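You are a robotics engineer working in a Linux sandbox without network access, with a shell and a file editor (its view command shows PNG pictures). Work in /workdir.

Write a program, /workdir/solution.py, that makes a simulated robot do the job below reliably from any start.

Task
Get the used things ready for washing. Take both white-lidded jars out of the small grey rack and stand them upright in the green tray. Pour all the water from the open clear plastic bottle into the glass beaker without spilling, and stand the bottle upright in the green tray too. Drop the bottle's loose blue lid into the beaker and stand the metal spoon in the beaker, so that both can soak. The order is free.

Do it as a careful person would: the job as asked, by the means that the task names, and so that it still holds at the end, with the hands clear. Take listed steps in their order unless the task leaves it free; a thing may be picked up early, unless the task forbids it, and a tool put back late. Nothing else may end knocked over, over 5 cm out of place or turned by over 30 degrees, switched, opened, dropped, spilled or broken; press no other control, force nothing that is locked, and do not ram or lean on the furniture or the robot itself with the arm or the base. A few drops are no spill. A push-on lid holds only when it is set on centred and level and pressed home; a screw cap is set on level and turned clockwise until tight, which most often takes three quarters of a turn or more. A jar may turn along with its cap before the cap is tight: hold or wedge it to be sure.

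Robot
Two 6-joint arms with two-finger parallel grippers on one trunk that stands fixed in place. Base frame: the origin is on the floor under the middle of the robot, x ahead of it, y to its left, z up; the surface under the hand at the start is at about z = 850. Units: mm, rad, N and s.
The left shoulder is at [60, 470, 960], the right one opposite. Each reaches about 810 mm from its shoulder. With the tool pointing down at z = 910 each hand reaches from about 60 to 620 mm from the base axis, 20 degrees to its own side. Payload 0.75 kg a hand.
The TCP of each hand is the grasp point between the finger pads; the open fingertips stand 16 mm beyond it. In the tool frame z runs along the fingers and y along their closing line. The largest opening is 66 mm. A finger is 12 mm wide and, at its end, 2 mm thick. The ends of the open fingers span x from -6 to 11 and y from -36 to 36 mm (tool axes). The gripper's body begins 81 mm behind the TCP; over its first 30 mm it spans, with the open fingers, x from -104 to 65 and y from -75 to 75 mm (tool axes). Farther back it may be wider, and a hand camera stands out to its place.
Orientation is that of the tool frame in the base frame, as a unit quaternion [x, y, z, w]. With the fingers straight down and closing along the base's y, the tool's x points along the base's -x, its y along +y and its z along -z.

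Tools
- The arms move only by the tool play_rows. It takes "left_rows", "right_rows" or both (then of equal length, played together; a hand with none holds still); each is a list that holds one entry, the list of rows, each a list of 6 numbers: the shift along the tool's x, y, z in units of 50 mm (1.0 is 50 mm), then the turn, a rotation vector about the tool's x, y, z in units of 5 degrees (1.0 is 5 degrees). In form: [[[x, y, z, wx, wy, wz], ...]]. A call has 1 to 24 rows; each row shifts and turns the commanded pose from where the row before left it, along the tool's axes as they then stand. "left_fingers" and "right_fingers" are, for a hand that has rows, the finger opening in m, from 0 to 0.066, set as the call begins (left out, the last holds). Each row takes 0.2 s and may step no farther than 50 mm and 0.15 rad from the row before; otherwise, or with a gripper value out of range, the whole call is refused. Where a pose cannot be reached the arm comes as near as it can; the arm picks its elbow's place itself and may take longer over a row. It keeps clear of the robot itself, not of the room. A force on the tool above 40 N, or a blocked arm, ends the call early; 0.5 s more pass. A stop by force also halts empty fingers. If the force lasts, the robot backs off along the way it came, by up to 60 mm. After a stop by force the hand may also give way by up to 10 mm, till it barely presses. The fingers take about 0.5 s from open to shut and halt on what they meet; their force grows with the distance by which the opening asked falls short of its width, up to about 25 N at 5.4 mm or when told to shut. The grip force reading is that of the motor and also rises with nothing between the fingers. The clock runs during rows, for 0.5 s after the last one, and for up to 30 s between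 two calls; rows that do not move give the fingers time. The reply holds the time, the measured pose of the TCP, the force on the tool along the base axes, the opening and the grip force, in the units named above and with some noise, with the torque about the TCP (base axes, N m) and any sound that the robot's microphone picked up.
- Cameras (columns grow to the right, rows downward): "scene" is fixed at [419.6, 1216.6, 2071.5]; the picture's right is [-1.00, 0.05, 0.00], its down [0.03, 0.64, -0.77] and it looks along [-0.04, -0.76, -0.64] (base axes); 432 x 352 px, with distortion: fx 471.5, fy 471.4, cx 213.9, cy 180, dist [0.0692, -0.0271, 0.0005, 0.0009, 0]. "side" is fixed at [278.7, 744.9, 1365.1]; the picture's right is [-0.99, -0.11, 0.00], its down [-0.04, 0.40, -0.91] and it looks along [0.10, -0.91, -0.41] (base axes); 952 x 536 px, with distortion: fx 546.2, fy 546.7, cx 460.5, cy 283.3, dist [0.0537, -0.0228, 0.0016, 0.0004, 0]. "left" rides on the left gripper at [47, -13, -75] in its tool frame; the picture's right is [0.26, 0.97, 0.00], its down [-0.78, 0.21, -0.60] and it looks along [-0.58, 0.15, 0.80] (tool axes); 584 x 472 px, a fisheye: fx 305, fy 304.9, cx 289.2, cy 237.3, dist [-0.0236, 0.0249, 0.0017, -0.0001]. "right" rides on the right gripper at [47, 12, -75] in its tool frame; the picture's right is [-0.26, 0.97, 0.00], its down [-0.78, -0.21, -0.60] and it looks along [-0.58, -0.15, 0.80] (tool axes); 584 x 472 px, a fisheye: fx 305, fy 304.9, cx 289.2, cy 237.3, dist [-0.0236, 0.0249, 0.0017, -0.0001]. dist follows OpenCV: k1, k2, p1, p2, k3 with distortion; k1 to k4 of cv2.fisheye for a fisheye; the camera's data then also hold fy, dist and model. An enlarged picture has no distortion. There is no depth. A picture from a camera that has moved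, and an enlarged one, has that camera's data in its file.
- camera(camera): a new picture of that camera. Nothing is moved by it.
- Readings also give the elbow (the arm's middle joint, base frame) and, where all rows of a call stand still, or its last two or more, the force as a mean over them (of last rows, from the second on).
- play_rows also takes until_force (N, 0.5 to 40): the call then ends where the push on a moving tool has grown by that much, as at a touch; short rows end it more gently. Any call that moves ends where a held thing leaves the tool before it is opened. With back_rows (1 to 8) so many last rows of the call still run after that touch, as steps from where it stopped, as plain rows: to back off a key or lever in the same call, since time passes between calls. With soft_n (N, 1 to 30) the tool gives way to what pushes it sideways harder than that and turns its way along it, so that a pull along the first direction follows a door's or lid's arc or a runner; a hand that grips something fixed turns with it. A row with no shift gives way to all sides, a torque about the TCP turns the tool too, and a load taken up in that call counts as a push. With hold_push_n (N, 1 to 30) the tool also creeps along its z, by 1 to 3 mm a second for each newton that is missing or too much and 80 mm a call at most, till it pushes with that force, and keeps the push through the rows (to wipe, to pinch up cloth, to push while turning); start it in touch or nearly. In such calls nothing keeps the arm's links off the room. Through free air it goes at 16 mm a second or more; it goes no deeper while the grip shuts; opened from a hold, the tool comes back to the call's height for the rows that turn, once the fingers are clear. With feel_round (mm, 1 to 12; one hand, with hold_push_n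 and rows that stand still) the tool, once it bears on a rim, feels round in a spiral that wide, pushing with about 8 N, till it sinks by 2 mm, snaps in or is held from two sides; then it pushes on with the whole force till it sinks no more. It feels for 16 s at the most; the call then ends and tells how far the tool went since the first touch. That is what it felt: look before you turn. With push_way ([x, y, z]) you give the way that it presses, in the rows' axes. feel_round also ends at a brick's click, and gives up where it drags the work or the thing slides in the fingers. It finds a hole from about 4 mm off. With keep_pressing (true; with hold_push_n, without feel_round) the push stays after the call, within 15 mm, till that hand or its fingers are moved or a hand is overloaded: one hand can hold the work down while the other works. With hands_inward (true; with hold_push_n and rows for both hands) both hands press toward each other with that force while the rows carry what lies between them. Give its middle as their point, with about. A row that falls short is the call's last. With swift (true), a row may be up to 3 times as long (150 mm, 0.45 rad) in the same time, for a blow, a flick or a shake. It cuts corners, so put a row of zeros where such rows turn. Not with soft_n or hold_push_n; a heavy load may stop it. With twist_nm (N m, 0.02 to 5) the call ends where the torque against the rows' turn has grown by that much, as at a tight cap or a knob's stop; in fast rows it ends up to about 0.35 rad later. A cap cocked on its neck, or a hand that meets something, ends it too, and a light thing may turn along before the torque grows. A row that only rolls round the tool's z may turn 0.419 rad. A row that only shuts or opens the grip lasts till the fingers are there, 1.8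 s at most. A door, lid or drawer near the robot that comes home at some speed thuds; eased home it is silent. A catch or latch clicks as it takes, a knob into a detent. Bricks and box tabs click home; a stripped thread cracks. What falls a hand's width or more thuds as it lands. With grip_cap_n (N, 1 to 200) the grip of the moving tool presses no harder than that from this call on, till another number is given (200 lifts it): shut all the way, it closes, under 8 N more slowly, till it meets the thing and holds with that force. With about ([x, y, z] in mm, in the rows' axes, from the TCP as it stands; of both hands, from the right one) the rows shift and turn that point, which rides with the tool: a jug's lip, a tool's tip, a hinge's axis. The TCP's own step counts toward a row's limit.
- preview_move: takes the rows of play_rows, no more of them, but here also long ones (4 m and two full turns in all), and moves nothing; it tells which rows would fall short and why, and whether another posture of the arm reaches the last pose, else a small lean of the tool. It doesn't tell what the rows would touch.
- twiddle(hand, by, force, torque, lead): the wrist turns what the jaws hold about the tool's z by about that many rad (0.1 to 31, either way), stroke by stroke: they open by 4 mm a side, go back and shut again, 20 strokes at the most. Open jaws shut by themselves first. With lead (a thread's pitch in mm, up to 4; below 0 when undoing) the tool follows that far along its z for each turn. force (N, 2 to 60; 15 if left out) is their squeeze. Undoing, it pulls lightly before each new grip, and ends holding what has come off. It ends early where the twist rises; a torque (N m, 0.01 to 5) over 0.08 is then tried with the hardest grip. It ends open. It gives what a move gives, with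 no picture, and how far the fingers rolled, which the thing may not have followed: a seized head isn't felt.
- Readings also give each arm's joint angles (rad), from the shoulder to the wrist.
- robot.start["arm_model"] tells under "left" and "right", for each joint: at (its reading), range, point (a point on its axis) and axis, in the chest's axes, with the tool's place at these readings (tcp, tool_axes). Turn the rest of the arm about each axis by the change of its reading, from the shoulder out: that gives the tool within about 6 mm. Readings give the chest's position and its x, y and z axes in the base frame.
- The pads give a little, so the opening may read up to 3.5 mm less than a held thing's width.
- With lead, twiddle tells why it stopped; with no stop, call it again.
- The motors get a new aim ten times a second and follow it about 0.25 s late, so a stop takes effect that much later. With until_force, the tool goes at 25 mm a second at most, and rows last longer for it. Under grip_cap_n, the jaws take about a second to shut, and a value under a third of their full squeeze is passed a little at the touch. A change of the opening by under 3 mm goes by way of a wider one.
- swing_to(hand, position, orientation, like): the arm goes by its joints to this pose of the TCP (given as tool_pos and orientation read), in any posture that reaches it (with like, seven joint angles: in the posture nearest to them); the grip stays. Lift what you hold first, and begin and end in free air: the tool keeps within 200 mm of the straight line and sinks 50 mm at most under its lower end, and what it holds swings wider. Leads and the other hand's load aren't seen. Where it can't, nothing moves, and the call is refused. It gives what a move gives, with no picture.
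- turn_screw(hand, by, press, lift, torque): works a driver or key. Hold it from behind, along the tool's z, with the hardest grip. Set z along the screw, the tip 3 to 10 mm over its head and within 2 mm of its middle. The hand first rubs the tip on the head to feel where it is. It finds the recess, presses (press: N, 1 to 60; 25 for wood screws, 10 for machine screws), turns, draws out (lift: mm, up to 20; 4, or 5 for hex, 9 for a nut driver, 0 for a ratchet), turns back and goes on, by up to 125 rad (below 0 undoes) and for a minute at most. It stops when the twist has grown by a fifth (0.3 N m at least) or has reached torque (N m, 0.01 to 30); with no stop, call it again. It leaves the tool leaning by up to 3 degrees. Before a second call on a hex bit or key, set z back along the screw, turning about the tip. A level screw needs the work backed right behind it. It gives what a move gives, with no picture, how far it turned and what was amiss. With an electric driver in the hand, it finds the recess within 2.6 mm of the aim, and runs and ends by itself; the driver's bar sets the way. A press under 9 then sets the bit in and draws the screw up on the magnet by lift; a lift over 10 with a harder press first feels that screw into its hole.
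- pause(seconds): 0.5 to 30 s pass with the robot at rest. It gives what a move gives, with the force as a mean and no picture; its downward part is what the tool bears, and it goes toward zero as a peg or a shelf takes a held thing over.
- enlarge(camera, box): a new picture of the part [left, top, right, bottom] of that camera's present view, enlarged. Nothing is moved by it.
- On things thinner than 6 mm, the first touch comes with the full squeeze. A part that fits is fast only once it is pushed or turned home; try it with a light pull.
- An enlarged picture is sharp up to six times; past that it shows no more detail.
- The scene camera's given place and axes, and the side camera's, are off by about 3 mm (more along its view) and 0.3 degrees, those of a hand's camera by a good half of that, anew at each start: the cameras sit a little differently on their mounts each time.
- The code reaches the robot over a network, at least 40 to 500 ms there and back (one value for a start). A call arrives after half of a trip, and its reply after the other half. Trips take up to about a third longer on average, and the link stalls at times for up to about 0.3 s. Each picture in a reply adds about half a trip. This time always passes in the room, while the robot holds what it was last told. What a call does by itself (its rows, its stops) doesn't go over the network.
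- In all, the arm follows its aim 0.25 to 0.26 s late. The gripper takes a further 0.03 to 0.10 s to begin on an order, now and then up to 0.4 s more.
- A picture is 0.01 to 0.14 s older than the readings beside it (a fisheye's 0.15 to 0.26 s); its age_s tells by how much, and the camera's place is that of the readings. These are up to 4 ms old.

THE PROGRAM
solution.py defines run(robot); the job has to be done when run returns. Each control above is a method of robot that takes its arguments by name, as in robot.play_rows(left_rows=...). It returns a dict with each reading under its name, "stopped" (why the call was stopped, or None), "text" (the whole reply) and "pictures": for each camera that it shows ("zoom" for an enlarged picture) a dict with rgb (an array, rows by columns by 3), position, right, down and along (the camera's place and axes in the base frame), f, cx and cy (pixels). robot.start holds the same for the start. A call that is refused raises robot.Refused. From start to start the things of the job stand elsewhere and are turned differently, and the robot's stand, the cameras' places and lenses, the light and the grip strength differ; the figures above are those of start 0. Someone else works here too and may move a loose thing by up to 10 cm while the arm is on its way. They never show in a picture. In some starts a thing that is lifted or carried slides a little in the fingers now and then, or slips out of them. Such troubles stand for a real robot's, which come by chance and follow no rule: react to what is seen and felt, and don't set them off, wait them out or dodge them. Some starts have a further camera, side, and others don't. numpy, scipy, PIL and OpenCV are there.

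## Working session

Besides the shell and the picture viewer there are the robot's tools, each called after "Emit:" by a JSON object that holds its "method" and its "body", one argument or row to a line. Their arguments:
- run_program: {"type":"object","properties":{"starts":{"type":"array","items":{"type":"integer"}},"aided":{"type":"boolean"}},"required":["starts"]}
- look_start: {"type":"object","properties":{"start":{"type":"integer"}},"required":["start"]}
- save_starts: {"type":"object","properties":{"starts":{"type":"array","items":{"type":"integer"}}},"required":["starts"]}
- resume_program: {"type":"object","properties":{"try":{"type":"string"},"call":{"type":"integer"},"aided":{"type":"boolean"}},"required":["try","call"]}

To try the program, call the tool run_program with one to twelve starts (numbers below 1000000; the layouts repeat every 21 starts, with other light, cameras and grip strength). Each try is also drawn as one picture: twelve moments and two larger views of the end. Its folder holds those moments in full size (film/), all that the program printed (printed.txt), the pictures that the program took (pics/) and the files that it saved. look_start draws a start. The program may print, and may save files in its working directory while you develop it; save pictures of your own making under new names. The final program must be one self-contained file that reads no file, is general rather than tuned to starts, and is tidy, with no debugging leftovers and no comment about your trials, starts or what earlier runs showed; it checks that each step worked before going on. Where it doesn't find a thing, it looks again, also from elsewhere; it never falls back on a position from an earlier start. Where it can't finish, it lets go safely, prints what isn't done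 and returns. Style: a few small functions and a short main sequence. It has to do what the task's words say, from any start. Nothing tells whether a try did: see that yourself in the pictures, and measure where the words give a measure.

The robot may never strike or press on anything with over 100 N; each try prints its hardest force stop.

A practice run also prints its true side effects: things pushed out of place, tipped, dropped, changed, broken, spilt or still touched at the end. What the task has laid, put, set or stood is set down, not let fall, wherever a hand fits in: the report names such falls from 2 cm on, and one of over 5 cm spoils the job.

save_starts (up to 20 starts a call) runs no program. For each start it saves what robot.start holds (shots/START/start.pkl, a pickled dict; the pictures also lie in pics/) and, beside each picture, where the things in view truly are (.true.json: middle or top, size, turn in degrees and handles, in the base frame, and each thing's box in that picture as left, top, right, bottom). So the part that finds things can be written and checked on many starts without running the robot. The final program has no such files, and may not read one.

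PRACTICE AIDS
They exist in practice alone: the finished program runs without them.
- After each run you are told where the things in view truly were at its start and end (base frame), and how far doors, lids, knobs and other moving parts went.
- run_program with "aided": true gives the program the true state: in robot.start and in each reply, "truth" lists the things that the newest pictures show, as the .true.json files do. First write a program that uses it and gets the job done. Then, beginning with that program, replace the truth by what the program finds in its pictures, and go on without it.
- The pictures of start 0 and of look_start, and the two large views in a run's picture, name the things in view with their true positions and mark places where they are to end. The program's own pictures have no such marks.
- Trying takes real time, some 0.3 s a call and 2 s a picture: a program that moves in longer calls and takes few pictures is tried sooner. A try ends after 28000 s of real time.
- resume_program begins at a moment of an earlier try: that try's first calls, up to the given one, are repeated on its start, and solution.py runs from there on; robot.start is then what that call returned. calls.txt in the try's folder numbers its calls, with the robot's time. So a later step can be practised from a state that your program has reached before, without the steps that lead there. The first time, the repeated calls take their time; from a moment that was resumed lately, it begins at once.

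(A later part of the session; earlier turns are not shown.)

```bash
cd /workdir/dev && cat p4_arm.py p5_map.py
```

```text
# -------------------------------------------------------------------------------------- arms

UPPER_ARM, FOREARM, TOOL = np.array([59.6, 0.0, 300.0]), 300.0, 199.8
# By how much a joint's aim has to lead it against friction, going down and going up.
FRICTION = np.array([[-0.003, -0.030, -0.011, -0.005, -0.008, -0.005],
                     [0.003, 0.009, 0.007, 0.005, 0.003, 0.007]])


def error_modes(side):
    """How an arm's errors (joint zeros, shift of its foot, place of its camera) come from unknowns of spread 1.

    Each arm has twelve, and both share two more, since the scene camera sees the whole bench a little shifted.
    """
    own = np.diag(np.r_[DEG * np.array([0.2, 0.15, 0.15, 3, 1.3, 2.5]), 2, 2, 0.8, 1.8, 1.8, 1.8])
    own[[0, 7, 6], [3, 3, 4]] = -0.93 * DEG, 2.55 * side, 4.9
    return np.hstack([own * (side > 0), own * (side < 0), 8 * np.eye(12)[:, 6:8]])


def block(*spans):
    return grid(*[np.linspace(low, high, int((high - low) / 26) + 2) for low, high in spans])


def fingers(opening):
    """Points on each of the two fingers, in the tool frame."""
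    tip, root = grid((-6, 0, 7), (0, 2), [16]), grid((-26, 0, 26), (0, 28), [-55])
    finger = np.linspace(tip, root, 6).reshape(-1, 3) + opening / 2 * Y
    return finger, finger * [1, -1, 1]


# The rest of the hand: the fingers' rail, the motors, the camera, and the bracket across from it.
HAND = np.vstack([block((-24, 24), (-75, 75), (-102, -81)), block((-40, 20), (-25, 25), (-180, -110)),
                  block((40, 64), (-22, 22), (-102, -76)), block((-112, -62), (-21, 21), (-148, -100))])


class Arm:
    """One arm. Joint angles are those that its motors read, poses are where the hand truly is."""

    def __init__(self, robot, name):
        model = robot.start["arm_model"][name]
        self.robot, self.name = robot, name
        self.shoulder = np.add(model["point"][1], robot.start["chest position"])
        self.mirror = np.sign(model["axis"][0][2])
        self.limits = np.delete(model["range"], 2, 0).T
        self.limits[1, 2] = 2.8            # bent further, the elbow brings the hand against the shoulder
        self.modes = error_modes(np.sign(self.shoulder[1]))
        self.errors = np.zeros(len(self.modes))
        self.extra_friction = np.zeros((2, 6))
        self.sightings = []
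        self.held = self.grip = None       # what the hand holds, and the hand's pose in that thing's frame
        self.read(robot.start)
        self.aim = self.joints
        self.camera = robot.start["pictures"][name]
        self.mount = inverse(self.links(self.joints)[1]) @ camera_frame(self.camera)

    def read(self, reply):
        self.joints = np.delete(reply[f"{self.name}_joint angles"], 2)
        self.width, self.squeeze = reply[f"{self.name}_width"], reply[f"{self.name}_finger_force"]

    def links(self, q):
        """Poses of the elbow and of the tool for an arm without errors."""
        m = self.mirror
        elbow = (shift(self.shoulder) @ turn(Z, m * q[..., 0]) @ turn(Y, q[..., 1])
                 @ shift(UPPER_ARM) @ turn(Y, q[..., 2]))
        wrist = turn(Z, m * q[..., 3]) @ turn(Y, q[..., 4]) @ turn(Z, m * q[..., 5])
        return elbow, elbow @ shift(FOREARM * Z) @ wrist @ shift(TOOL * Z)

    def pose(self, q=None, errors=None):
        q = self.joints if q is None else q
        errors = self.errors if errors is None else errors
        return shift(errors[6:9]) @ self.links(q + errors[:6])[1]

    def camera_pose(self, q, errors):
        return self.pose(q, errors) @ shift(errors[9:]) @ self.mount

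    def calibrated(self):
        """Whether its camera has seen enough of the things, from two postures at least."""
        return len(self.sightings) >= 5 and len({tuple(sighting[0]) for sighting in self.sightings}) >= 2

    def cargo(self):
        return placed(inverse(self.grip), self.held.kind.hull)

    def body(self, q, opening):
        """Points on the hand and along the forearm, and how thick the arm is round them."""
        hand = np.vstack([*fingers(opening), HAND])
        forearm = placed(self.links(q)[0], np.outer([300, 250, 200, 150], Z))
        return np.concatenate([placed(self.pose(q), hand), forearm], -2), np.r_[np.zeros(len(hand)), [45] * 4]

    def strain(self, q):
        """What each series of joint angles costs; infinite if the arm cannot go through it."""
        room = np.minimum(q - self.limits[0], self.limits[1] - q).min(-1)
        elbow, wrist = q[..., 2], np.abs(q[..., 4])
        cost = (30 * np.maximum(0.35 - room, 0) ** 2 + 35 * np.maximum(1.2 - elbow, 0) ** 3
                + 10 * np.maximum(0.6 - wrist, 0) ** 2 + 0.2 * q[..., 3] ** 2 + 0.05 * q[..., 5] ** 2)
        smooth = (np.abs(np.diff(q, axis=-2)) < 0.6).all((-1, -2))
        return np.where(((room > 0.08) & (elbow > 0.55) & (wrist > 0.2)).all(-1) & smooth, cost.max(-1), np.inf)

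    def lean(self, poses):
        """By how much a bottle of water in this hand leans, at each pose of the hand."""
        if not (self.held and self.held.kind is BOTTLE):
            return np.zeros(poses.shape[:-2])
        return np.arccos(np.minimum((poses @ inverse(self.grip))[..., 2, 2], 1))

    def view(self):
        """The hand camera's last view, seen from the tool frame, without what the fingers hide."""
        camera = self.camera
        view = View(camera, layers(camera["rgb"]))
        rows, columns = np.indices(view.clear.shape[:2])
        view.clear[np.hypot(columns - camera["cx"], rows - camera["cy"]) > 1.04 * camera["f"]] = 0
        view.frame = self.mount
        for finger in fingers(self.width - 3):
            view.hide(np.vstack([finger + X, finger[-6:] * [1, 1.2, 1.45]]))
        if self.held:
            view.hide(self.cargo())
        return view

    def picture(self):
        self.read(self.robot.pause(seconds=0.5))
        self.camera = self.robot.camera(camera=self.name)["pictures"][self.name]
        view = self.view()
        view.frame = self.camera_pose(self.joints, self.errors)
        return view

    def solve(self, pose, flip):
        """Joint angles for the pose, with the wrist bent down (flip 1) or up (-1); NaN if too far."""
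        pose = shift(-self.errors[6:9]) @ pose
        wrist = origin(pose) - TOOL * pose[..., :3, 2] - self.shoulder
        upper, crank = length(UPPER_ARM), np.arctan2(UPPER_ARM[0], UPPER_ARM[2])
        cosine = (length(wrist) ** 2 - upper ** 2 - FOREARM ** 2) / (2 * upper * FOREARM)
        bend = np.arccos(np.where(np.abs(cosine) < 1, cosine, np.nan))
        lean = (np.arctan2(length(wrist[..., :2]), wrist[..., 2])
                - np.arctan2(FOREARM * np.sin(bend), upper + FOREARM * np.cos(bend)))
        rest = turn(Y, -lean - bend) @ turn(Z, -bearing(wrist)) @ pose
        q = np.stack([self.mirror * bearing(wrist), lean - crank, bend + crank,
                      self.mirror * np.arctan2(flip * rest[..., 1, 2], flip * rest[..., 0, 2]),
                      flip * np.arccos(np.clip(rest[..., 2, 2], -1, 1)),
                      self.mirror * np.arctan2(flip * rest[..., 2, 1], -flip * rest[..., 2, 0])], -1)
        return wrap(q - self.errors[:6])

    def friction(self, q):
        """The leads for going down and up; the shoulder lifts the harder the farther the arm is out."""
        lead, forearm = FRICTION.copy(), q[1] + q[2]
        reach = 0.86 * np.sin(q[1] + 0.2) + 0.6 * np.sin(forearm) + 0.14 * np.sin(forearm + q[4] * np.cos(q[3]))
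        lead[0, 1] *= max(reach, 0.3)
        return lead + self.extra_friction

    def timed(self, path, speed):
        """One set of joint angles for each row, starting and ending softly."""
        tools = self.links(path)[1]
        steps = inverse(tools[:-1]) @ tools[1:]
        rows = np.max([length(origin(steps)) / 32, length(rotation_vector(steps)) / 0.1,
                       np.abs(np.diff(path, axis=0)).max(1) / 0.14], 0) / speed
        rows = np.r_[0, np.cumsum(rows)]
        count = int(rows[-1]) + 3
        pace = np.cumsum(np.minimum(np.minimum(np.arange(count), np.arange(count)[::-1]) + 1, 3))
        return np.stack([np.interp(pace / pace[-1] * rows[-1], rows, joint) for joint in path.T], -1)

    def play(self, aims, opening=None):
        """Command the joint angles row by row; returns why the robot stopped, if it did."""
        options = {} if opening is None else {f"{self.name}_fingers": opening / 1000}
        for first in range(0, len(aims), 24):
            part = aims[first:first + 24]
            tools = self.links(np.vstack([self.aim, part]))[1]
            steps = inverse(tools[:-1]) @ tools[1:]
            rows = np.hstack([origin(steps) / 50, rotation_vector(steps) / (5 * DEG)])
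            reply = self.robot.play_rows(**{f"{self.name}_rows": [rows.tolist()]}, **options)
            self.read(reply)
            self.aim = self.joints if reply["stopped"] else part[-1]
            if reply["stopped"]:
                return reply["stopped"]
            if "out of reach" in reply["text"] or np.abs(self.aim - self.joints).max() > 0.15:
                self.aim = self.joints
                return self.swing(self.aim) or "it fell short"
        return None

    def follow(self, path, speed=1.0, opening=None):
        """Go through the joint angles, with each joint's aim leading it by its friction."""
        start, way = self.joints, np.zeros(6, int)
        lead, last, aims = self.aim - start, start, []
        wanted = lead.copy()
        path = self.timed(np.vstack([start, path]), speed)
        for q in np.vstack([path, path[-1]]):
            moving = np.abs(q - last) > 0.002
            way = np.where(moving, np.sign(q - last), way)
            last = np.where(moving, q, last)
            down, up = self.friction(q)
            wanted = np.where(way > 0, up, np.where(way < 0, down, wanted))
            lead = lead + np.clip(wanted - lead, -0.015, 0.015)
            aims.append(q + lead)
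        stopped = self.play(np.array(aims), opening)
        if not stopped:
            miss = np.clip(path[-1] - self.joints, -0.01, 0.01)
            self.extra_friction += 0.7 * miss * [way < 0, way > 0]
        return stopped

    def settle(self, q):
        """Correct what friction has left of the way to the joint angles."""
        for _ in range(2):
            if length(origin(self.pose(q) - self.pose())) > 3:
                self.follow(q[None])

    def swing(self, q):
        """Command the joint angles outright, whereas rows only add to the last command."""
        tool = self.links(q)[1]
        reply = self.robot.swing_to(hand=self.name, position=origin(tool).tolist(), like=np.insert(q, 2, 0).tolist(),
                                    orientation=Rotation.from_matrix(tool[:3, :3]).as_quat().tolist())
        self.read(reply)
        self.aim = self.joints if reply["stopped"] else q
        return reply["stopped"]

    def relax(self):
        """Stop pressing on whatever the hand has met."""
        self.play(self.joints[None])

    def open(self, opening):
        self.play(self.aim[None], opening)


# --------------------------------------------------------------------------------------- map

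# The fixed equipment, as boxes from the rack's place: control panel, cell, crucibles, mixer, dispenser.
EQUIPMENT = np.array([[[177, -730, 120], [400, -475, 290]], [[150, -705, 140], [400, -605, 270]],
                      [[310, -2000, 0], [900, 2000, 900]], [[240, -2000, 0], [900, -440, 900]],
                      [[240, 140, 0], [900, 2000, 900]], [[75, -725, 0], [155, -595, 45]],
                      [[-55, -1100, 0], [400, -790, 170]], [[110, 170, 0], [400, 480, 230]]], float)
STAND = np.array([[[-2000, -2000, 0], [2000, 2000, BENCH - 8]], [[-2000, -2000, 0], [190, 2000, BENCH + 45]]])
SHARED = error_modes(1).shape[1]


class Map:
    """Where the things are. Each place at which a thing has stood is a mark for calibrating the arms."""

    def __init__(self, robot):
        self.robot, self.arms = robot, [Arm(robot, "left"), Arm(robot, "right")]
        self.things = [Thing("tray", TRAY), Thing("rack", RACK), Thing("beaker", BEAKER), Thing("lid", LID),
                       Thing("bottle", BOTTLE), Thing("first jar", JAR), Thing("second jar", JAR), Thing("spoon", SPOON)]
        self.tray, self.rack, self.beaker, self.lid, self.bottle, *self.jars, self.spoon = self.things
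        self.boxes, self.view = STAND, None
        self.marks = np.zeros((0, 3))      # the middles of the things, as first given
        self.spreads = np.zeros(0)         # how far off these may be
        self.unknowns = np.zeros(SHARED)   # of the arms' errors, and by how many spreads each mark is off

    def standing(self, *but):
        return [thing for thing in self.things if thing.pose is not None and thing not in but]

    def holder(self, thing):
        return next((arm for arm in self.arms if arm.held is thing), None)

    def gaps(self, points, thickness, *but):
        """For each obstacle, how near the points (... x n x 3) come to it."""
        x, y, z = np.ascontiguousarray(np.moveaxis(points, -1, 0), np.float32)
        boxes = [np.maximum.reduce([abs(v - (a + b) / 2) - (b - a) / 2 for v, a, b in zip((x, y, z), *box.tolist())])
                 for box in self.boxes]
        return (np.stack(boxes + [thing.distance(points) for thing in self.standing(*but)], -2) - thickness).min(-1)

    def put(self, thing, pose, spread):
        thing.pose = shift(origin(pose)) @ turn(Z, bearing(pose[:3, 0]) if thing.kind.headings else 0)
        thing.mark = len(self.marks)
        self.marks = np.vstack([self.marks, origin(pose) + thing.kind.middle])
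        self.spreads = np.r_[self.spreads, spread]
        self.unknowns = np.r_[self.unknowns, 0, 0]
        if thing is self.rack and len(self.boxes) == len(STAND):
            self.boxes = np.vstack([STAND, EQUIPMENT + origin(pose)])

    def places(self, unknowns):
        return self.marks + self.spreads[:, None] * unknowns[SHARED:].reshape(-1, 2) @ [X, Y]

    def grounded(self, thing, pose, view):
        """The pose, moved to stand on what is under it: along the line of sight if that is steep."""
        ray = origin(pose - view.frame) + thing.kind.middle
        holders = [holder for holder in self.standing(thing) if holder in (self.tray, self.rack)]
        rise = BENCH + 4 * any(holder.margin(origin(pose)) > 10 for holder in holders) - pose[2, 3]
        return shift([*ray[:2] * rise * ray[2] / (ray[2] ** 2 + 0.1 * ray @ ray), rise]) @ pose

    def likely(self, thing, poses):
        """How likely the thing is at each pose: not in anything else, and less so where it was not found."""
        feet = origin(poses)[:, None]
        allowed = self.things if thing in (self.tray, self.rack) else [thing]
        gaps = self.gaps(feet + [thing.kind.middle, 125 * Z], min(thing.kind.size[1] - 8, 20), *allowed)[:, len(STAND):]
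        doubts = (length(feet - thing.doubts) < 25).sum(1)
        if thing.kind is JAR and thing.mark is None and self.rack.pose is not None:
            doubts += self.rack.margin(origin(poses)) < 0
        return (gaps > 0).all(1) * 0.75 ** doubts

    def seek(self, thing, view, centre, reach, spread):
        """Search the view widely for the thing, and put it where it is found."""
        pose, score = search(view, thing.kind, shift([*centre[:2], BENCH + 2]), reach, weigh=partial(self.likely, thing))
        trace('  seek', thing, score, pose, view)
        if score > thing.kind.enough + 0.05:
            self.put(thing, self.grounded(thing, pose, view), spread)
        return score > thing.kind.enough + 0.05

    def survey(self):
        """Look with the scene camera for the things whose places are not known."""
        view = scene_view(self.robot, grid(*WORK_AREA.T, [BENCH, BENCH + 100]), 1.0)
        for thing in self.things:
            if thing.pose is None and not thing.done and not self.holder(thing):
                self.seek(thing, view, WORK_AREA.mean(0), (WORK_AREA[1] - WORK_AREA[0]) / 2, 1.5)

    def glance(self, thing):
        """How far from its place the scene camera sees the thing; NaN if it does not see it near there."""
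        reach = 110 + thing.kind.size[0]
        view = scene_view(self.robot, origin(thing.pose) + grid((-reach, reach), (-reach, reach), (0, 100)), 1.0)
        pose, score = search(view, thing.kind, thing.pose, 110, weigh=partial(self.likely, thing))
        trace('  seek', thing, score, pose, view)
        return length(origin(pose - thing.pose)) if score > thing.kind.enough else np.nan

    def adjust(self):
        """Fit the arms' errors and the marks to all that the hand cameras have seen."""
        tables = [(arm, *map(np.array, zip(*arm.sightings))) for arm in self.arms if arm.sightings]

        def misses(unknowns):
            places, out = self.places(unknowns), [unknowns]
            for arm, q, mark, seen, weight in tables:
                camera = arm.camera_pose(q, arm.modes @ unknowns[:SHARED])
                out.append(((placed(inverse(camera), places[mark, None]) - seen[:, None]) @ weight).ravel())
            return np.concatenate(out)

        self.unknowns = least_squares(misses, self.unknowns, loss="cauchy", f_scale=2, ftol=1e-3, max_nfev=20).x
        for arm in self.arms:
            arm.errors = arm.modes @ self.unknowns[:SHARED]
        for thing in self.standing():
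            place = self.places(self.unknowns)[thing.mark] - thing.kind.middle
            thing.pose = shift(place - origin(thing.pose)) @ thing.pose

    def in_sight(self, view):
        return [thing for thing in self.standing()
                if view.away(thing.pose) < 520 and view.shown(thing.kind, thing.pose) > 0.6]

    def calibrate(self, arm, view):
        """Measure the things that are where they should be; returns their poses in the camera's frame."""
        seen = {}
        for thing in self.in_sight(view):
            away = view.away(thing.pose)
            pose, score = search(view, thing.kind, thing.pose, 4 + 0.015 * away, 0.05 * away, 4 * DEG,
                                 lambda poses: 1 / (1 + (view.aside(poses, thing.pose) / 20) ** 2))
            trace('  see', thing, score, pose, view)
            if score > thing.kind.enough:
                seen[thing] = inverse(view.frame) @ pose
                middle = placed(seen[thing], thing.kind.middle[None])[0]
                along = np.outer(middle, middle) / (middle @ middle)
                weight = ((np.eye(3) - along) / (0.5 + 0.003 * away)
                          + along / (away * (0.004 + 0.0015 * away / thing.kind.size[1])))
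                arm.sightings.append((arm.joints, thing.mark, middle, weight))
        self.adjust()
        view.frame = arm.camera_pose(arm.joints, arm.errors)
        return seen

    def look(self, arm):
        """Look with the arm's camera, improve its calibration, follow what has moved; returns the things seen."""
        view = self.view = arm.picture()
        if not arm.calibrated():
            earlier = list(arm.sightings)
            view.align(self.standing(), 1.5 * DEG, 6)
            view.align(self.standing(), 0.5 * DEG, 3)
            self.calibrate(arm, view)
            arm.sightings = earlier
        seen = self.calibrate(arm, view)
        if not arm.calibrated():
            return list(seen)
        for thing, local in seen.items():
            pose, away = self.grounded(thing, view.frame @ local, view), view.away(thing.pose)
            if away < 300 and length(origin(pose - thing.pose)) > 2 + 0.015 * away:
                self.put(thing, pose, 4)
            elif away < 300 and thing.kind.headings:
                thing.pose = shift(origin(thing.pose)) @ turn(Z, bearing(pose[:3, 0]))
        missing = [thing for thing in self.in_sight(view) if thing not in seen and view.away(thing.pose) < 380]
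        return list(seen) + [thing for thing in missing if self.seek(thing, view, origin(thing.pose), 115, 4)]
```

```bash
cd /workdir/dev && cat stress.py t19.py ends.py stress.txt; for f in p6_moves p7_job; do diff old16/$f.py $f.py; done
```

```text
# the whole job on a fake robot with perfect sight: finds planning dead ends.  stress.py first last [wild]
import tv; from tv import *
import io,contextlib,traceback
NM=dict(zip(['tray','rack','beaker','lid','first jar','second jar','bottle','spoon'],KN))
S={}
class Robot(Fake):
    class Refused(Exception): pass
    def pause(self,**k): pass
tv.FRICTION*=0
def play(self,aims,opening=None):
    S['rows']+=len(aims)+3; self.joints=self.aim=aims[-1]; S['elbow']=min(S['elbow'],aims[:,2].min())
    if self.held and self.held.kind in (BOTTLE,JAR) and not S.get('pouring'):
        P=self.pose(aims)@inverse(self.grip); c=S['carry'].setdefault(self.held.name[:3],[0,0,0]); c[0]=max(c[0],P[:,2,3].max()-BENCH); c[1]=max(c[1],np.arccos(P[:,2,2].clip(-1,1)).max()/DEG); c[2]+=length(np.diff(origin(P),axis=0)).sum()
    if self.held and S.get('travel'):
        W=S['world']; S['gap']=min(S['gap'],W.gaps(placed(self.pose(aims[2:-2]),self.cargo()),0)[:,2:].min()) if len(aims)>5 else S['gap']
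    if opening is not None:
        self.width,self.squeeze=opening,0
        if opening==0:
            for n,P in S['true'].items():
                if n not in('tray','rack','beaker') and P is not None and length((origin(self.pose())-placed(P,np.array([[-22.*(n=='spoon'),0,0]]))[0])[:2])<16:
                    self.width,self.squeeze=(6 if n=='spoon' else 2*S['things'][n].kind.size[1]-2),20; S['held'][self.name]=(n,inverse(self.pose())@P); S['true'][n]=None; break
        elif self.name in S['held']:
            n,rel=S['held'].pop(self.name); P=self.pose()@rel
            if n in('lid','spoon'): S['in'].append(n)
            else: S['true'][n]=shift([*origin(P)[:2],BENCH+4*(Thing('',TRAY,S['true']['tray']).margin(origin(P))>0)])
    return None
def swing(self,q): self.joints=self.aim=q
def view(self):
    if 'view' not in self.__dict__ or True:
        v=copy(S['v'][self.name]); v.clear=v.clear.copy(); v.frame=self.mount
        for finger in fingers(self.width-3): v.hide(np.vstack([finger+X,finger[-6:]*[1,1.2,1.45]]))
        if self.held: v.hide(self.cargo())
    return v
_view=Arm.view
def noisy(P): return shift([*S['rng'].normal(0,1,2),0])@P
def look(self,arm):
    S['rows']+=8; v=self.view=arm.view(); v.frame=arm.camera_pose(arm.joints,arm.errors); seen=[]
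    for t in self.in_sight(v):
        P=S['true'][t.name]
        if P is not None and v.shown(t.kind,P)>0.6:
            seen.append(t); arm.sightings.append((arm.joints,))
            if length(origin(P-t.pose))>5: self.put(t,noisy(P),4)
    return seen
def seek(self,t,view,centre,reach,spread):
    P=S['true'][t.name]
    if P is not None: self.put(t,noisy(P),1)
    return P is not None
def survey(self):
    S['rows']+=40
    for t in self.things:
        if t.pose is None and not t.done and not self.holder(t): seek(self,t,0,0,0,0)
def disturb(n):
    W=S['world']; t=S['things'][n]
    for _ in range(50):
        a=S['rng'].uniform(0,7); P=shift(S['rng'].uniform(50,100)*np.array([np.cos(a),np.sin(a),0]))@S['true'][n]; pts=placed(P,t.kind.hull)
        others=[Thing('',S['things'][m].kind,Q) for m,Q in S['true'].items() if Q is not None and m!=n]
        if min(o.margin(pts).max()*-1 for o in others)>15 and W.gaps(pts+10*Z,0)[1:10].min()>15 and pts[:,0].min()>235 and min(Thing('',t.kind,P).margin(origin(o.pose))*-1 for o in others)>15:
            S['true'][n]=P; S['log'].append('moved %s to %s'%(n,origin(P)[:2].round())); return
def trace(tag,*a):
    if tag=='world':
        W=S['world']=a[0]; S['things']={t.name:t for t in W.things}; u=S['rng'].normal(size=SHARED)
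        for arm in W.arms: arm.errors=arm.modes@u; S['v'][arm.name]=_view(arm)
        for arm in W.arms:
            v=S['v'][arm.name]; v.clear[:]=1; r,c=np.indices(v.clear.shape[:2]); v.clear[np.hypot(c-arm.camera['cx'],r-arm.camera['cy'])>1.04*arm.camera['f']]=0
        off=shift([*W.arms[0].modes[6:8,-2:]@u[-2:],0]); S['true']={n:off@P for n,P in S['true'].items()}
    if tag=='plan':
        if S['log'][-1:]!=['%s:%s'%(a[0].name[:3],a[2].arm.name[0])]: S['log'].append('%s:%s'%(a[0].name[:3],a[2].arm.name[0]))
    if tag=='allot': S['log'].append('a%.0f/%d'%a)
    if tag=='tray': S['log'].append('t%.0f'%a[0])
    if tag=='reach' and S['move']==a[0].name: disturb(S['move']); S['move']=None
    if tag=='grasp' and S['move'] in('tray','beaker') and S['rng'].random()<0.5 and a[0].name=='bottle': disturb(S['move']); S['move']=None
tv.trace=trace; Arm.play=play; Arm.swing=swing; Arm.view=view; Map.look=look; Map.seek=seek; Map.survey=survey
Map.glance=lambda self,t: np.nan if S['true'][t.name] is None else length(origin(S['true'][t.name]-t.pose))
tv.between_fingers=lambda arm,t: length(origin(S['true'][t.name]-t.pose))<10
tv.water_risen=tv.lid_afloat=lambda *a: True
tv.handle_on_rim=lambda v,b: len(v)>1
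_carry=tv.carry
def carry(world,arm,target,plan):
    S['pouring']=False; S['travel']=True; m=_carry(world,arm,target,plan); S['travel']=False
    if arm.held.kind is BOTTLE:
        S['pouring']=True; S['log'].append('p%.1f'%arm.strain(m.path())+'/%.0f'%world.gaps(*arm.body(m.path(),51)).min()); P=m.poses@inverse(arm.grip); S['log'].append('g%.0f'%world.gaps(placed(P[:9],BOTTLE.hull),0,world.beaker)[:,2:].min())
    return m
tv.carry=carry
def one(seed,wild):
    s=seed%21; rng=np.random.default_rng(seed); T=tposes(s)
    S.update(rng=rng,true={n:T[m] for n,m in NM.items()},held={},v={},log=[],rows=0,elbow=9,carry={},gap=99,pouring=False,travel=False,move=rng.choice(['bottle','lid','tray','beaker']) if wild else rng.choice(['spoon','-'])); S['in']=[]
    f=io.StringIO(); t0=time.time()
    with contextlib.redirect_stdout(f):
        try: tv.run(Robot(s))
        except Exception: print(traceback.format_exc())
    tray=Thing('',TRAY,S['true']['tray']); ok=len(S['in'])==2 and all(S['true'][n] is not None and tray.margin(origin(S['true'][n]))>20 for n in('bottle','first jar','second jar'))
    tr=[l for l in f.getvalue().split('\n') if l and 'missed' not in l]
    print(seed,'L%d'%s,'ok' if ok else 'FAIL',' '.join(S['log']),'elbow %.2f'%S['elbow'],' '.join('%s[h%.0f l%.0f d%.0f]'%(n,*c) for n,c in S['carry'].items()),'gap %.0f'%S['gap'],'%.0fs'%(time.time()-t0),'; '.join(dict.fromkeys(tr))[:600],flush=True)
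if __name__=='__main__':
    for seed in range(int(sys.argv[1]),int(sys.argv[2])): one(seed,len(sys.argv)>3)
import stress; from stress import *
class Done(BaseException): pass
def carry(world,arm,target,plan):
    m=plan(arm,arm.grip); q=m.path(); P=m.poses@inverse(arm.grip); B=origin(world.beaker.pose); H=arm.pose()
    g=world.gaps(*arm.body(q,51)); k=np.unravel_index(g.argmin(),g.shape); names=['box%d'%i for i in range(len(world.boxes))]+[t.name for t in world.standing()]
    ws=straight_ways(arm,q[0])
    print(arm.name,'pitch %.0f'%(np.arcsin(-arm.grip[2,2])/DEG),'beaker',B[:2],'from',origin(H)[:2]-B[:2],'head %.0f'%(bearing(H[:3,2])/DEG),'to',origin(P[0])[:2]-B[:2],'head %.0f'%(bearing(m.poses[0][:3,2])/DEG),'q',arm.joints,q[0],'gap %.0f'%g.min(),names[k[1]],'tilt',TILTS[k[0]],'straight',len(ws),[(names[x.argmin()],int(x.min())) for x in (np.minimum(world.gaps(*arm.body(ws,51)),world.gaps(placed(arm.pose(ws),arm.cargo()),0)).min(1) if len(ws) else [])],file=sys.stderr)
    raise Done
tv.carry=carry
for s in map(int,sys.argv[1:]):
    print(s,end=' ',file=sys.stderr)
    try: one(s,False)
    except Done: pass
# ends.py PREFIX: for each try, the last scene enlargement that shows the tray's things, and the last look into the beaker
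import sys,glob,json,cv2,numpy as np
cells=[]
for run in sorted(glob.glob('/workdir/runs/%s*'%sys.argv[1])):
    hand=sorted(glob.glob(run+'/pics/*_left.png')+glob.glob(run+'/pics/*_right.png'))
    if len(hand)<5: continue
    last=cv2.imread(sorted(glob.glob(run+'/film/*'))[-1]); hsv=cv2.cvtColor(last,cv2.COLOR_BGR2HSV)
    zs=[cv2.imread(f) for f in sorted(glob.glob(run+'/pics/*zoom.png')) if f>hand[-1]]
    def green(im):
        b,g,r=np.moveaxis(im.astype(int),-1,0); return ((g>1.25*r)&(g>b)&(g>60)).sum()
    z=max(zs,key=green); h=cv2.imread(hand[-1])[::-1,::-1][90:442,116:468]
    z=cv2.resize(z,(int(z.shape[1]*352/z.shape[0]),352))[:,:432]; z=np.pad(z,((0,0),(0,432-z.shape[1]),(0,0)))
    c=np.ascontiguousarray(np.hstack([z,h])); cv2.putText(c,run.split('start')[1],(4,22),0,0.8,(0,255,255),2); cells.append(c)
for k in range(0,len(cells),6):
    part=cells[k:k+6]; part+= [part[0]*0]*(len(part)%2)
    cv2.imwrite('ends%d.png'%(k//6),np.vstack([np.hstack(part[i:i+2]) for i in range(0,len(part),2)]))
0 L0 ok a10/304 bot:r p0.7/14 g71 a8/213 bot:r t2 a6/46 fir:l t2 a2/15 sec:l t1 lid:l spo:r elbow 0.87 bot[h45 l0 d96] fir[h49 l0 d375] sec[h53 l1 d275] gap 21 16s 
1 L1 ok a18/323 bot:r p0.6/19 g20 a17/323 bot:r t1 a16/55 fir:l t6 a7/15 sec:l t7 lid:l spo:r moved spoon to [ 438. -268.] spo:r elbow 0.73 bot[h45 l0 d209] fir[h94 l0 d456] sec[h201 l36 d653] gap 20 16s 
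2 L2 ok a17/142 bot:l p0.8/14 g125 a30/183 bot:l t3 a4/46 fir:l t2 a1/15 sec:l t1 lid:l spo:r elbow 0.64 bot[h45 l9 d231] fir[h49 l0 d355] sec[h59 l0 d280] gap 21 13s 
3 L3 ok a15/186 bot:r p0.6/14 g135 a14/187 bot:r t7 a7/54 fir:l t2 a2/15 sec:l t1 lid:l spo:r elbow 0.64 bot[h213 l35 d770] fir[h49 l0 d301] sec[h51 l0 d234] gap 22 15s 
4 L4 ok a9/132 bot:r p0.6/18 g81 a8/97 bot:r t2 a6/36 fir:l t2 a2/15 sec:l t1 lid:l spo:r elbow 0.95 bot[h342 l34 d921] fir[h49 l0 d341] sec[h69 l0 d282] gap 21 11s 
5 L5 ok a14/112 bot:r p0.6/14 g75 a12/112 bot:r t7 a5/45 fir:l t1 a1/15 sec:l t1 lid:r spo:r elbow 0.70 bot[h45 l0 d116] fir[h49 l0 d347] sec[h56 l0 d263] gap 21 12s 
6 L6 ok a8/173 bot:r p0.7/19 g34 a7/150 bot:r t1 a6/48 fir:l t3 a1/15 sec:l t1 lid:l spo:r moved spoon to [ 377. -232.] spo:r elbow 0.78 bot[h120 l0 d428] fir[h136 l8 d538] sec[h69 l0 d308] gap 23 13s 
7 L7 ok a10/192 bot:r p0.5/19 g63 a13/257 bot:r t4 a7/38 fir:l t2 a3/15 sec:r t1 lid:r spo:r elbow 0.85 bot[h45 l0 d165] fir[h94 l0 d417] sec[h56 l6 d367] gap 22 14s 
8 L8 ok a11/220 bot:r p0.7/14 g60 a9/218 bot:r t2 a7/46 fir:l t2 a2/15 sec:l t1 lid:l spo:r elbow 0.65 bot[h254 l26 d697] fir[h49 l0 d304] sec[h51 l0 d234] gap 21 16s 
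9 L9 ok a7/404 bot:l p0.7/14 g72 a29/176 bot:l t2 a3/41 fir:l t1 a1/15 sec:l t1 lid:l spo:r moved spoon to [ 437. -244.] spo:r elbow 0.78 bot[h45 l0 d213] fir[h69 l0 d322] sec[h51 l5 d258] gap 23 20s 
10 L10 ok a8/270 bot:r p0.7/19 g101 a7/203 bot:r t1 a5/49 fir:l t3 a1/15 sec:l t0 lid:r spo:r elbow 0.89 bot[h65 l0 d182] fir[h52 l3 d292] sec[h51 l0 d211] gap 22 15s 
11 L11 ok a14/466 bot:r p0.7/14 g25 a23/247 bot:r t1 a12/40 fir:r t3 a2/15 sec:r t1 lid:r spo:r moved spoon to [ 318. -473.] spo:r elbow 0.80 bot[h166 l23 d485] fir[h94 l0 d483] sec[h69 l0 d324] gap 24 23s 
12 L12 ok a20/281 bot:r p0.6/19 g119 a66/398 bot:r tinf a9/238 bot:l t1 a6/54 fir:l t2 a2/15 sec:l t1 lid:r spo:r elbow 0.92 bot[h90 l0 d249] fir[h69 l0 d312] sec[h51 l0 d223] gap 22 23s 
13 L13 ok a13/241 bot:r p0.6/19 g23 a14/244 bot:r t1 a12/46 fir:l t4 a4/15 sec:l t4 lid:l spo:r elbow 0.74 bot[h45 l0 d101] fir[h69 l0 d407] sec[h69 l0 d311] gap 22 13s 
14 L14 ok a14/128 bot:r p0.6/14 g148 a12/128 bot:r t4 a7/38 fir:l t3 a2/15 sec:l t1 lid:l spo:r moved spoon to [ 453. -417.] spo:r elbow 0.78 bot[h335 l49 d1060] fir[h159 l0 d552] sec[h69 l0 d313] gap 23 13s 
15 L15 ok a11/99 bot:r p0.8/13 g28 a10/99 bot:r t4 a6/59 fir:l t2 a2/15 sec:l t2 lid:l spo:r elbow 0.89 bot[h419 l34 d1130] fir[h49 l0 d355] sec[h69 l0 d300] gap 21 12s 
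16 L16 ok a11/258 bot:r p0.6/19 g97 a11/246 bot:r t3 a7/57 fir:l t2 a2/15 sec:l t2 lid:l spo:r elbow 0.80 bot[h120 l0 d361] fir[h49 l0 d308] sec[h69 l0 d263] gap 18 14s 
17 L17 ok a15/176 bot:r p0.7/14 g78 a18/137 bot:r t3 a9/40 fir:l t4 a4/15 sec:r t3 lid:r spo:r elbow 0.78 bot[h45 l0 d165] fir[h94 l0 d414] sec[h69 l0 d323] gap 26 11s 
18 L18 ok a11/164 bot:r p0.6/14 g131 a9/162 bot:r t2 a7/55 fir:l t2 a2/15 sec:l t2 lid:l spo:r elbow 0.74 bot[h364 l39 d1126] fir[h94 l0 d431] sec[h58 l0 d271] gap 24 13s 
19 L19 ok a14/351 bot:r p0.5/19 g55 a16/293 bot:r t2 a10/41 fir:l t4 a5/15 sec:r t1 lid:l spo:r elbow 0.85 bot[h65 l0 d250] fir[h137 l7 d533] sec[h95 l2 d414] gap 23 14s 
20 L20 ok a10/360 bot:r p0.6/19 g31 a9/224 bot:r t1 a6/45 fir:l t3 a2/15 sec:l t2 lid:r spo:r elbow 0.92 bot[h120 l0 d378] fir[h69 l0 d350] sec[h69 l0 d284] gap 23 16s 
21 L0 ok a11/254 bot:r p0.6/14 g74 a9/217 bot:r t2 a7/49 fir:l t3 a2/15 sec:l t1 lid:l spo:r moved spoon to [ 323. -279.] spo:r elbow 0.87 bot[h45 l0 d93] fir[h49 l0 d376] sec[h69 l0 d310] gap 21 15s 
65a66,84
> ACROSS, ALOFT = (np.interp(np.arange(46), (0, 4, 41, 45), shares) for shares in ((0, 0, 1, 1), (0, 1, 1, 0)))
> 
> 
> def joint_ways(arm, goal):
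>     """Ways on which all joints turn evenly, with the arm raised and drawn in more or less."""
>     detours = np.array([rise * np.array([0, -1, draw, 0, 0, 0])
>                         for rise, draw in grid((0, 0.12, 0.25, 0.4, 0.6), (0, 0.7, 1.4))])
>     return np.clip(arm.joints + np.outer(ACROSS, goal - arm.joints) + ALOFT[:, None] * detours[:, None], *arm.limits)
> 
> 
> def straight_ways(arm, goal):
>     """Ways on which the hand goes straight and turns evenly, raised more or less; what is upright stays so."""
>     start, end = arm.pose(), arm.pose(goal)
>     poses = (shift(origin(start) + np.outer(ACROSS, origin(end - start)))
>              @ turn(rotation_vector(end @ inverse(start)), ACROSS) @ shift(-origin(start)) @ start)
>     ways = arm.solve(shift(np.outer((0, 20, 45, 75, 110), ALOFT)[..., None] * Z) @ poses, np.sign(goal[4]))
>     return ways[(arm.strain(ways) < 6) & (length(ways[:, 0] - arm.joints) < 0.01)]
> 
> 
67,73c86,89
<     """Go to the joint angles by the joints, rising and drawing in as far as it takes to keep clear."""
<     ways = []
<     for rise, draw in grid((0, 0.12, 0.25, 0.4, 0.6), (0, 0.7, 1.4)):
<         detour = rise * np.array([0, -1, draw, 0, 0, 0])
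<         corners = np.clip([arm.joints, arm.joints + detour, goal + detour, goal], *arm.limits)
<         ways.append(np.vstack([np.linspace(corners[i], corners[i + 1], count) for i, count in enumerate((5, 36, 5))]))
<     ways = np.array(ways)
---
>     """Go to the joint angles by the shortest way that keeps clear of everything, and what is held upright."""
>     ways = joint_ways(arm, goal)
>     if arm.held:
>         ways = np.vstack([ways, straight_ways(arm, goal)])
105,120c105,129
< def pick(world, thing, later):
<     """Take the thing up, once it has been seen in its place from close by; returns the arm that holds it."""
<     for _ in range(5):
<         if not world.holder(thing):
<             locate(world, thing)
<             prepare(world, plan_pick(world, thing, later)[0].arm)
<             locate(world, thing)
<             (move, grip), planned = plan_pick(world, thing, later), thing.pose
<             take_over(world, move.arm)
<             travel(world, move.arm, move.path()[0])
<             if thing not in world.look(move.arm):
<                 confirm(world, move.arm, thing, 80 * DEG)
<             if thing.moved(planned) < 12:
<                 move.poses = thing.pose @ inverse(planned) @ move.poses
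<                 travel(world, move.arm, move.path()[0])
<                 grasp(thing, move, grip)
---
> def take(world, thing, move, grip):
>     """Take the thing up, if it is seen in its place from close by."""
>     planned = thing.pose
>     take_over(world, move.arm)
>     travel(world, move.arm, move.path()[0])
>     if thing not in world.look(move.arm):
>         confirm(world, move.arm, thing, 80 * DEG)
>     if thing.moved(planned) < 12:
>         move.poses = thing.pose @ inverse(planned) @ move.poses
>         travel(world, move.arm, move.path()[0])
>         grasp(thing, move, grip)
> 
> 
> def pick(world, thing, target, later):
>     """Take the thing with the arm that suits it best, after a look at where it is to go; returns that arm."""
>     ready = []
>     for _ in range(7):
>         locate(world, thing)
>         move, grip = plan_pick(world, thing, later)
>         if move.arm in ready:
>             take(world, thing, move, grip)
>         else:
>             prepare(world, move.arm)
>             confirm(world, move.arm, target)
>             ready.append(move.arm)
122c131
<             return world.holder(thing)
---
>             return move.arm
128d136
<     confirm(world, arm, target)
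253c261,262
<         arm = pick(world, thing, lambda arm, grip: min(plan_tray(world, arm, grip, thing, spot).cost, patience))
---
>         arm = pick(world, thing, world.tray,
>                    lambda arm, grip: min(plan_tray(world, arm, grip, thing, spot).cost, patience))
272c281,283
< LIP_OVER_RIM = np.interp(TILTS, (0, 30, 45, 60, 75, 90, 110), (118, 96, 70, 50, 35, 26, 21))
---
> # Where the lip is at each tilt, from the middle of the beaker's mouth: the bottle starts low, beside the beaker.
> LIP_PATH = (np.outer(np.interp(TILTS, (0, 30, 45, 60), (-85, -55, -32, -10)), X)
>             + np.outer(np.interp(TILTS, (0, 45, 60, 75, 90, 110), (44, 56, 50, 35, 26, 21)), Z))
309c320
<     """The best way to tip the bottle over the beaker, with its lip just inside the near rim."""
---
>     """The best way to tip the bottle over the beaker, from a place to which it is not carried far."""
311,312c322,325
<     lips = shift(np.outer(LIP_OVER_RIM + BEAKER.size[2], Z) - 10 * X) @ turn(Y, TILTS * DEG) @ shift(-LIP)
<     return choose(world, arm, world.beaker.pose @ turn(Z, way) @ lips @ turn(Z, spin) @ grip, 51, [world.bottle])
---
>     lips = shift(LIP_PATH + BEAKER.size[2] * Z) @ turn(Y, TILTS * DEG) @ shift(-LIP)
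>     moves = world.beaker.pose @ turn(Z, way) @ lips @ turn(Z, spin) @ grip
>     here = arm.pose() if arm.held else world.bottle.pose
>     return choose(world, arm, moves, 51, [world.bottle], length(origin(moves[:, 0] - here)) / 50)
320c333
<     arm = pick(world, bottle, lambda arm, grip: plan_pour(world, arm, grip).cost
---
>     arm = pick(world, bottle, world.beaker, lambda arm, grip: plan_pour(world, arm, grip).cost
350c363
<     arm = pick(world, thing, lambda arm, grip: plan(world, arm, grip).cost)
---
>     arm = pick(world, thing, world.beaker, lambda arm, grip: plan(world, arm, grip).cost)
```

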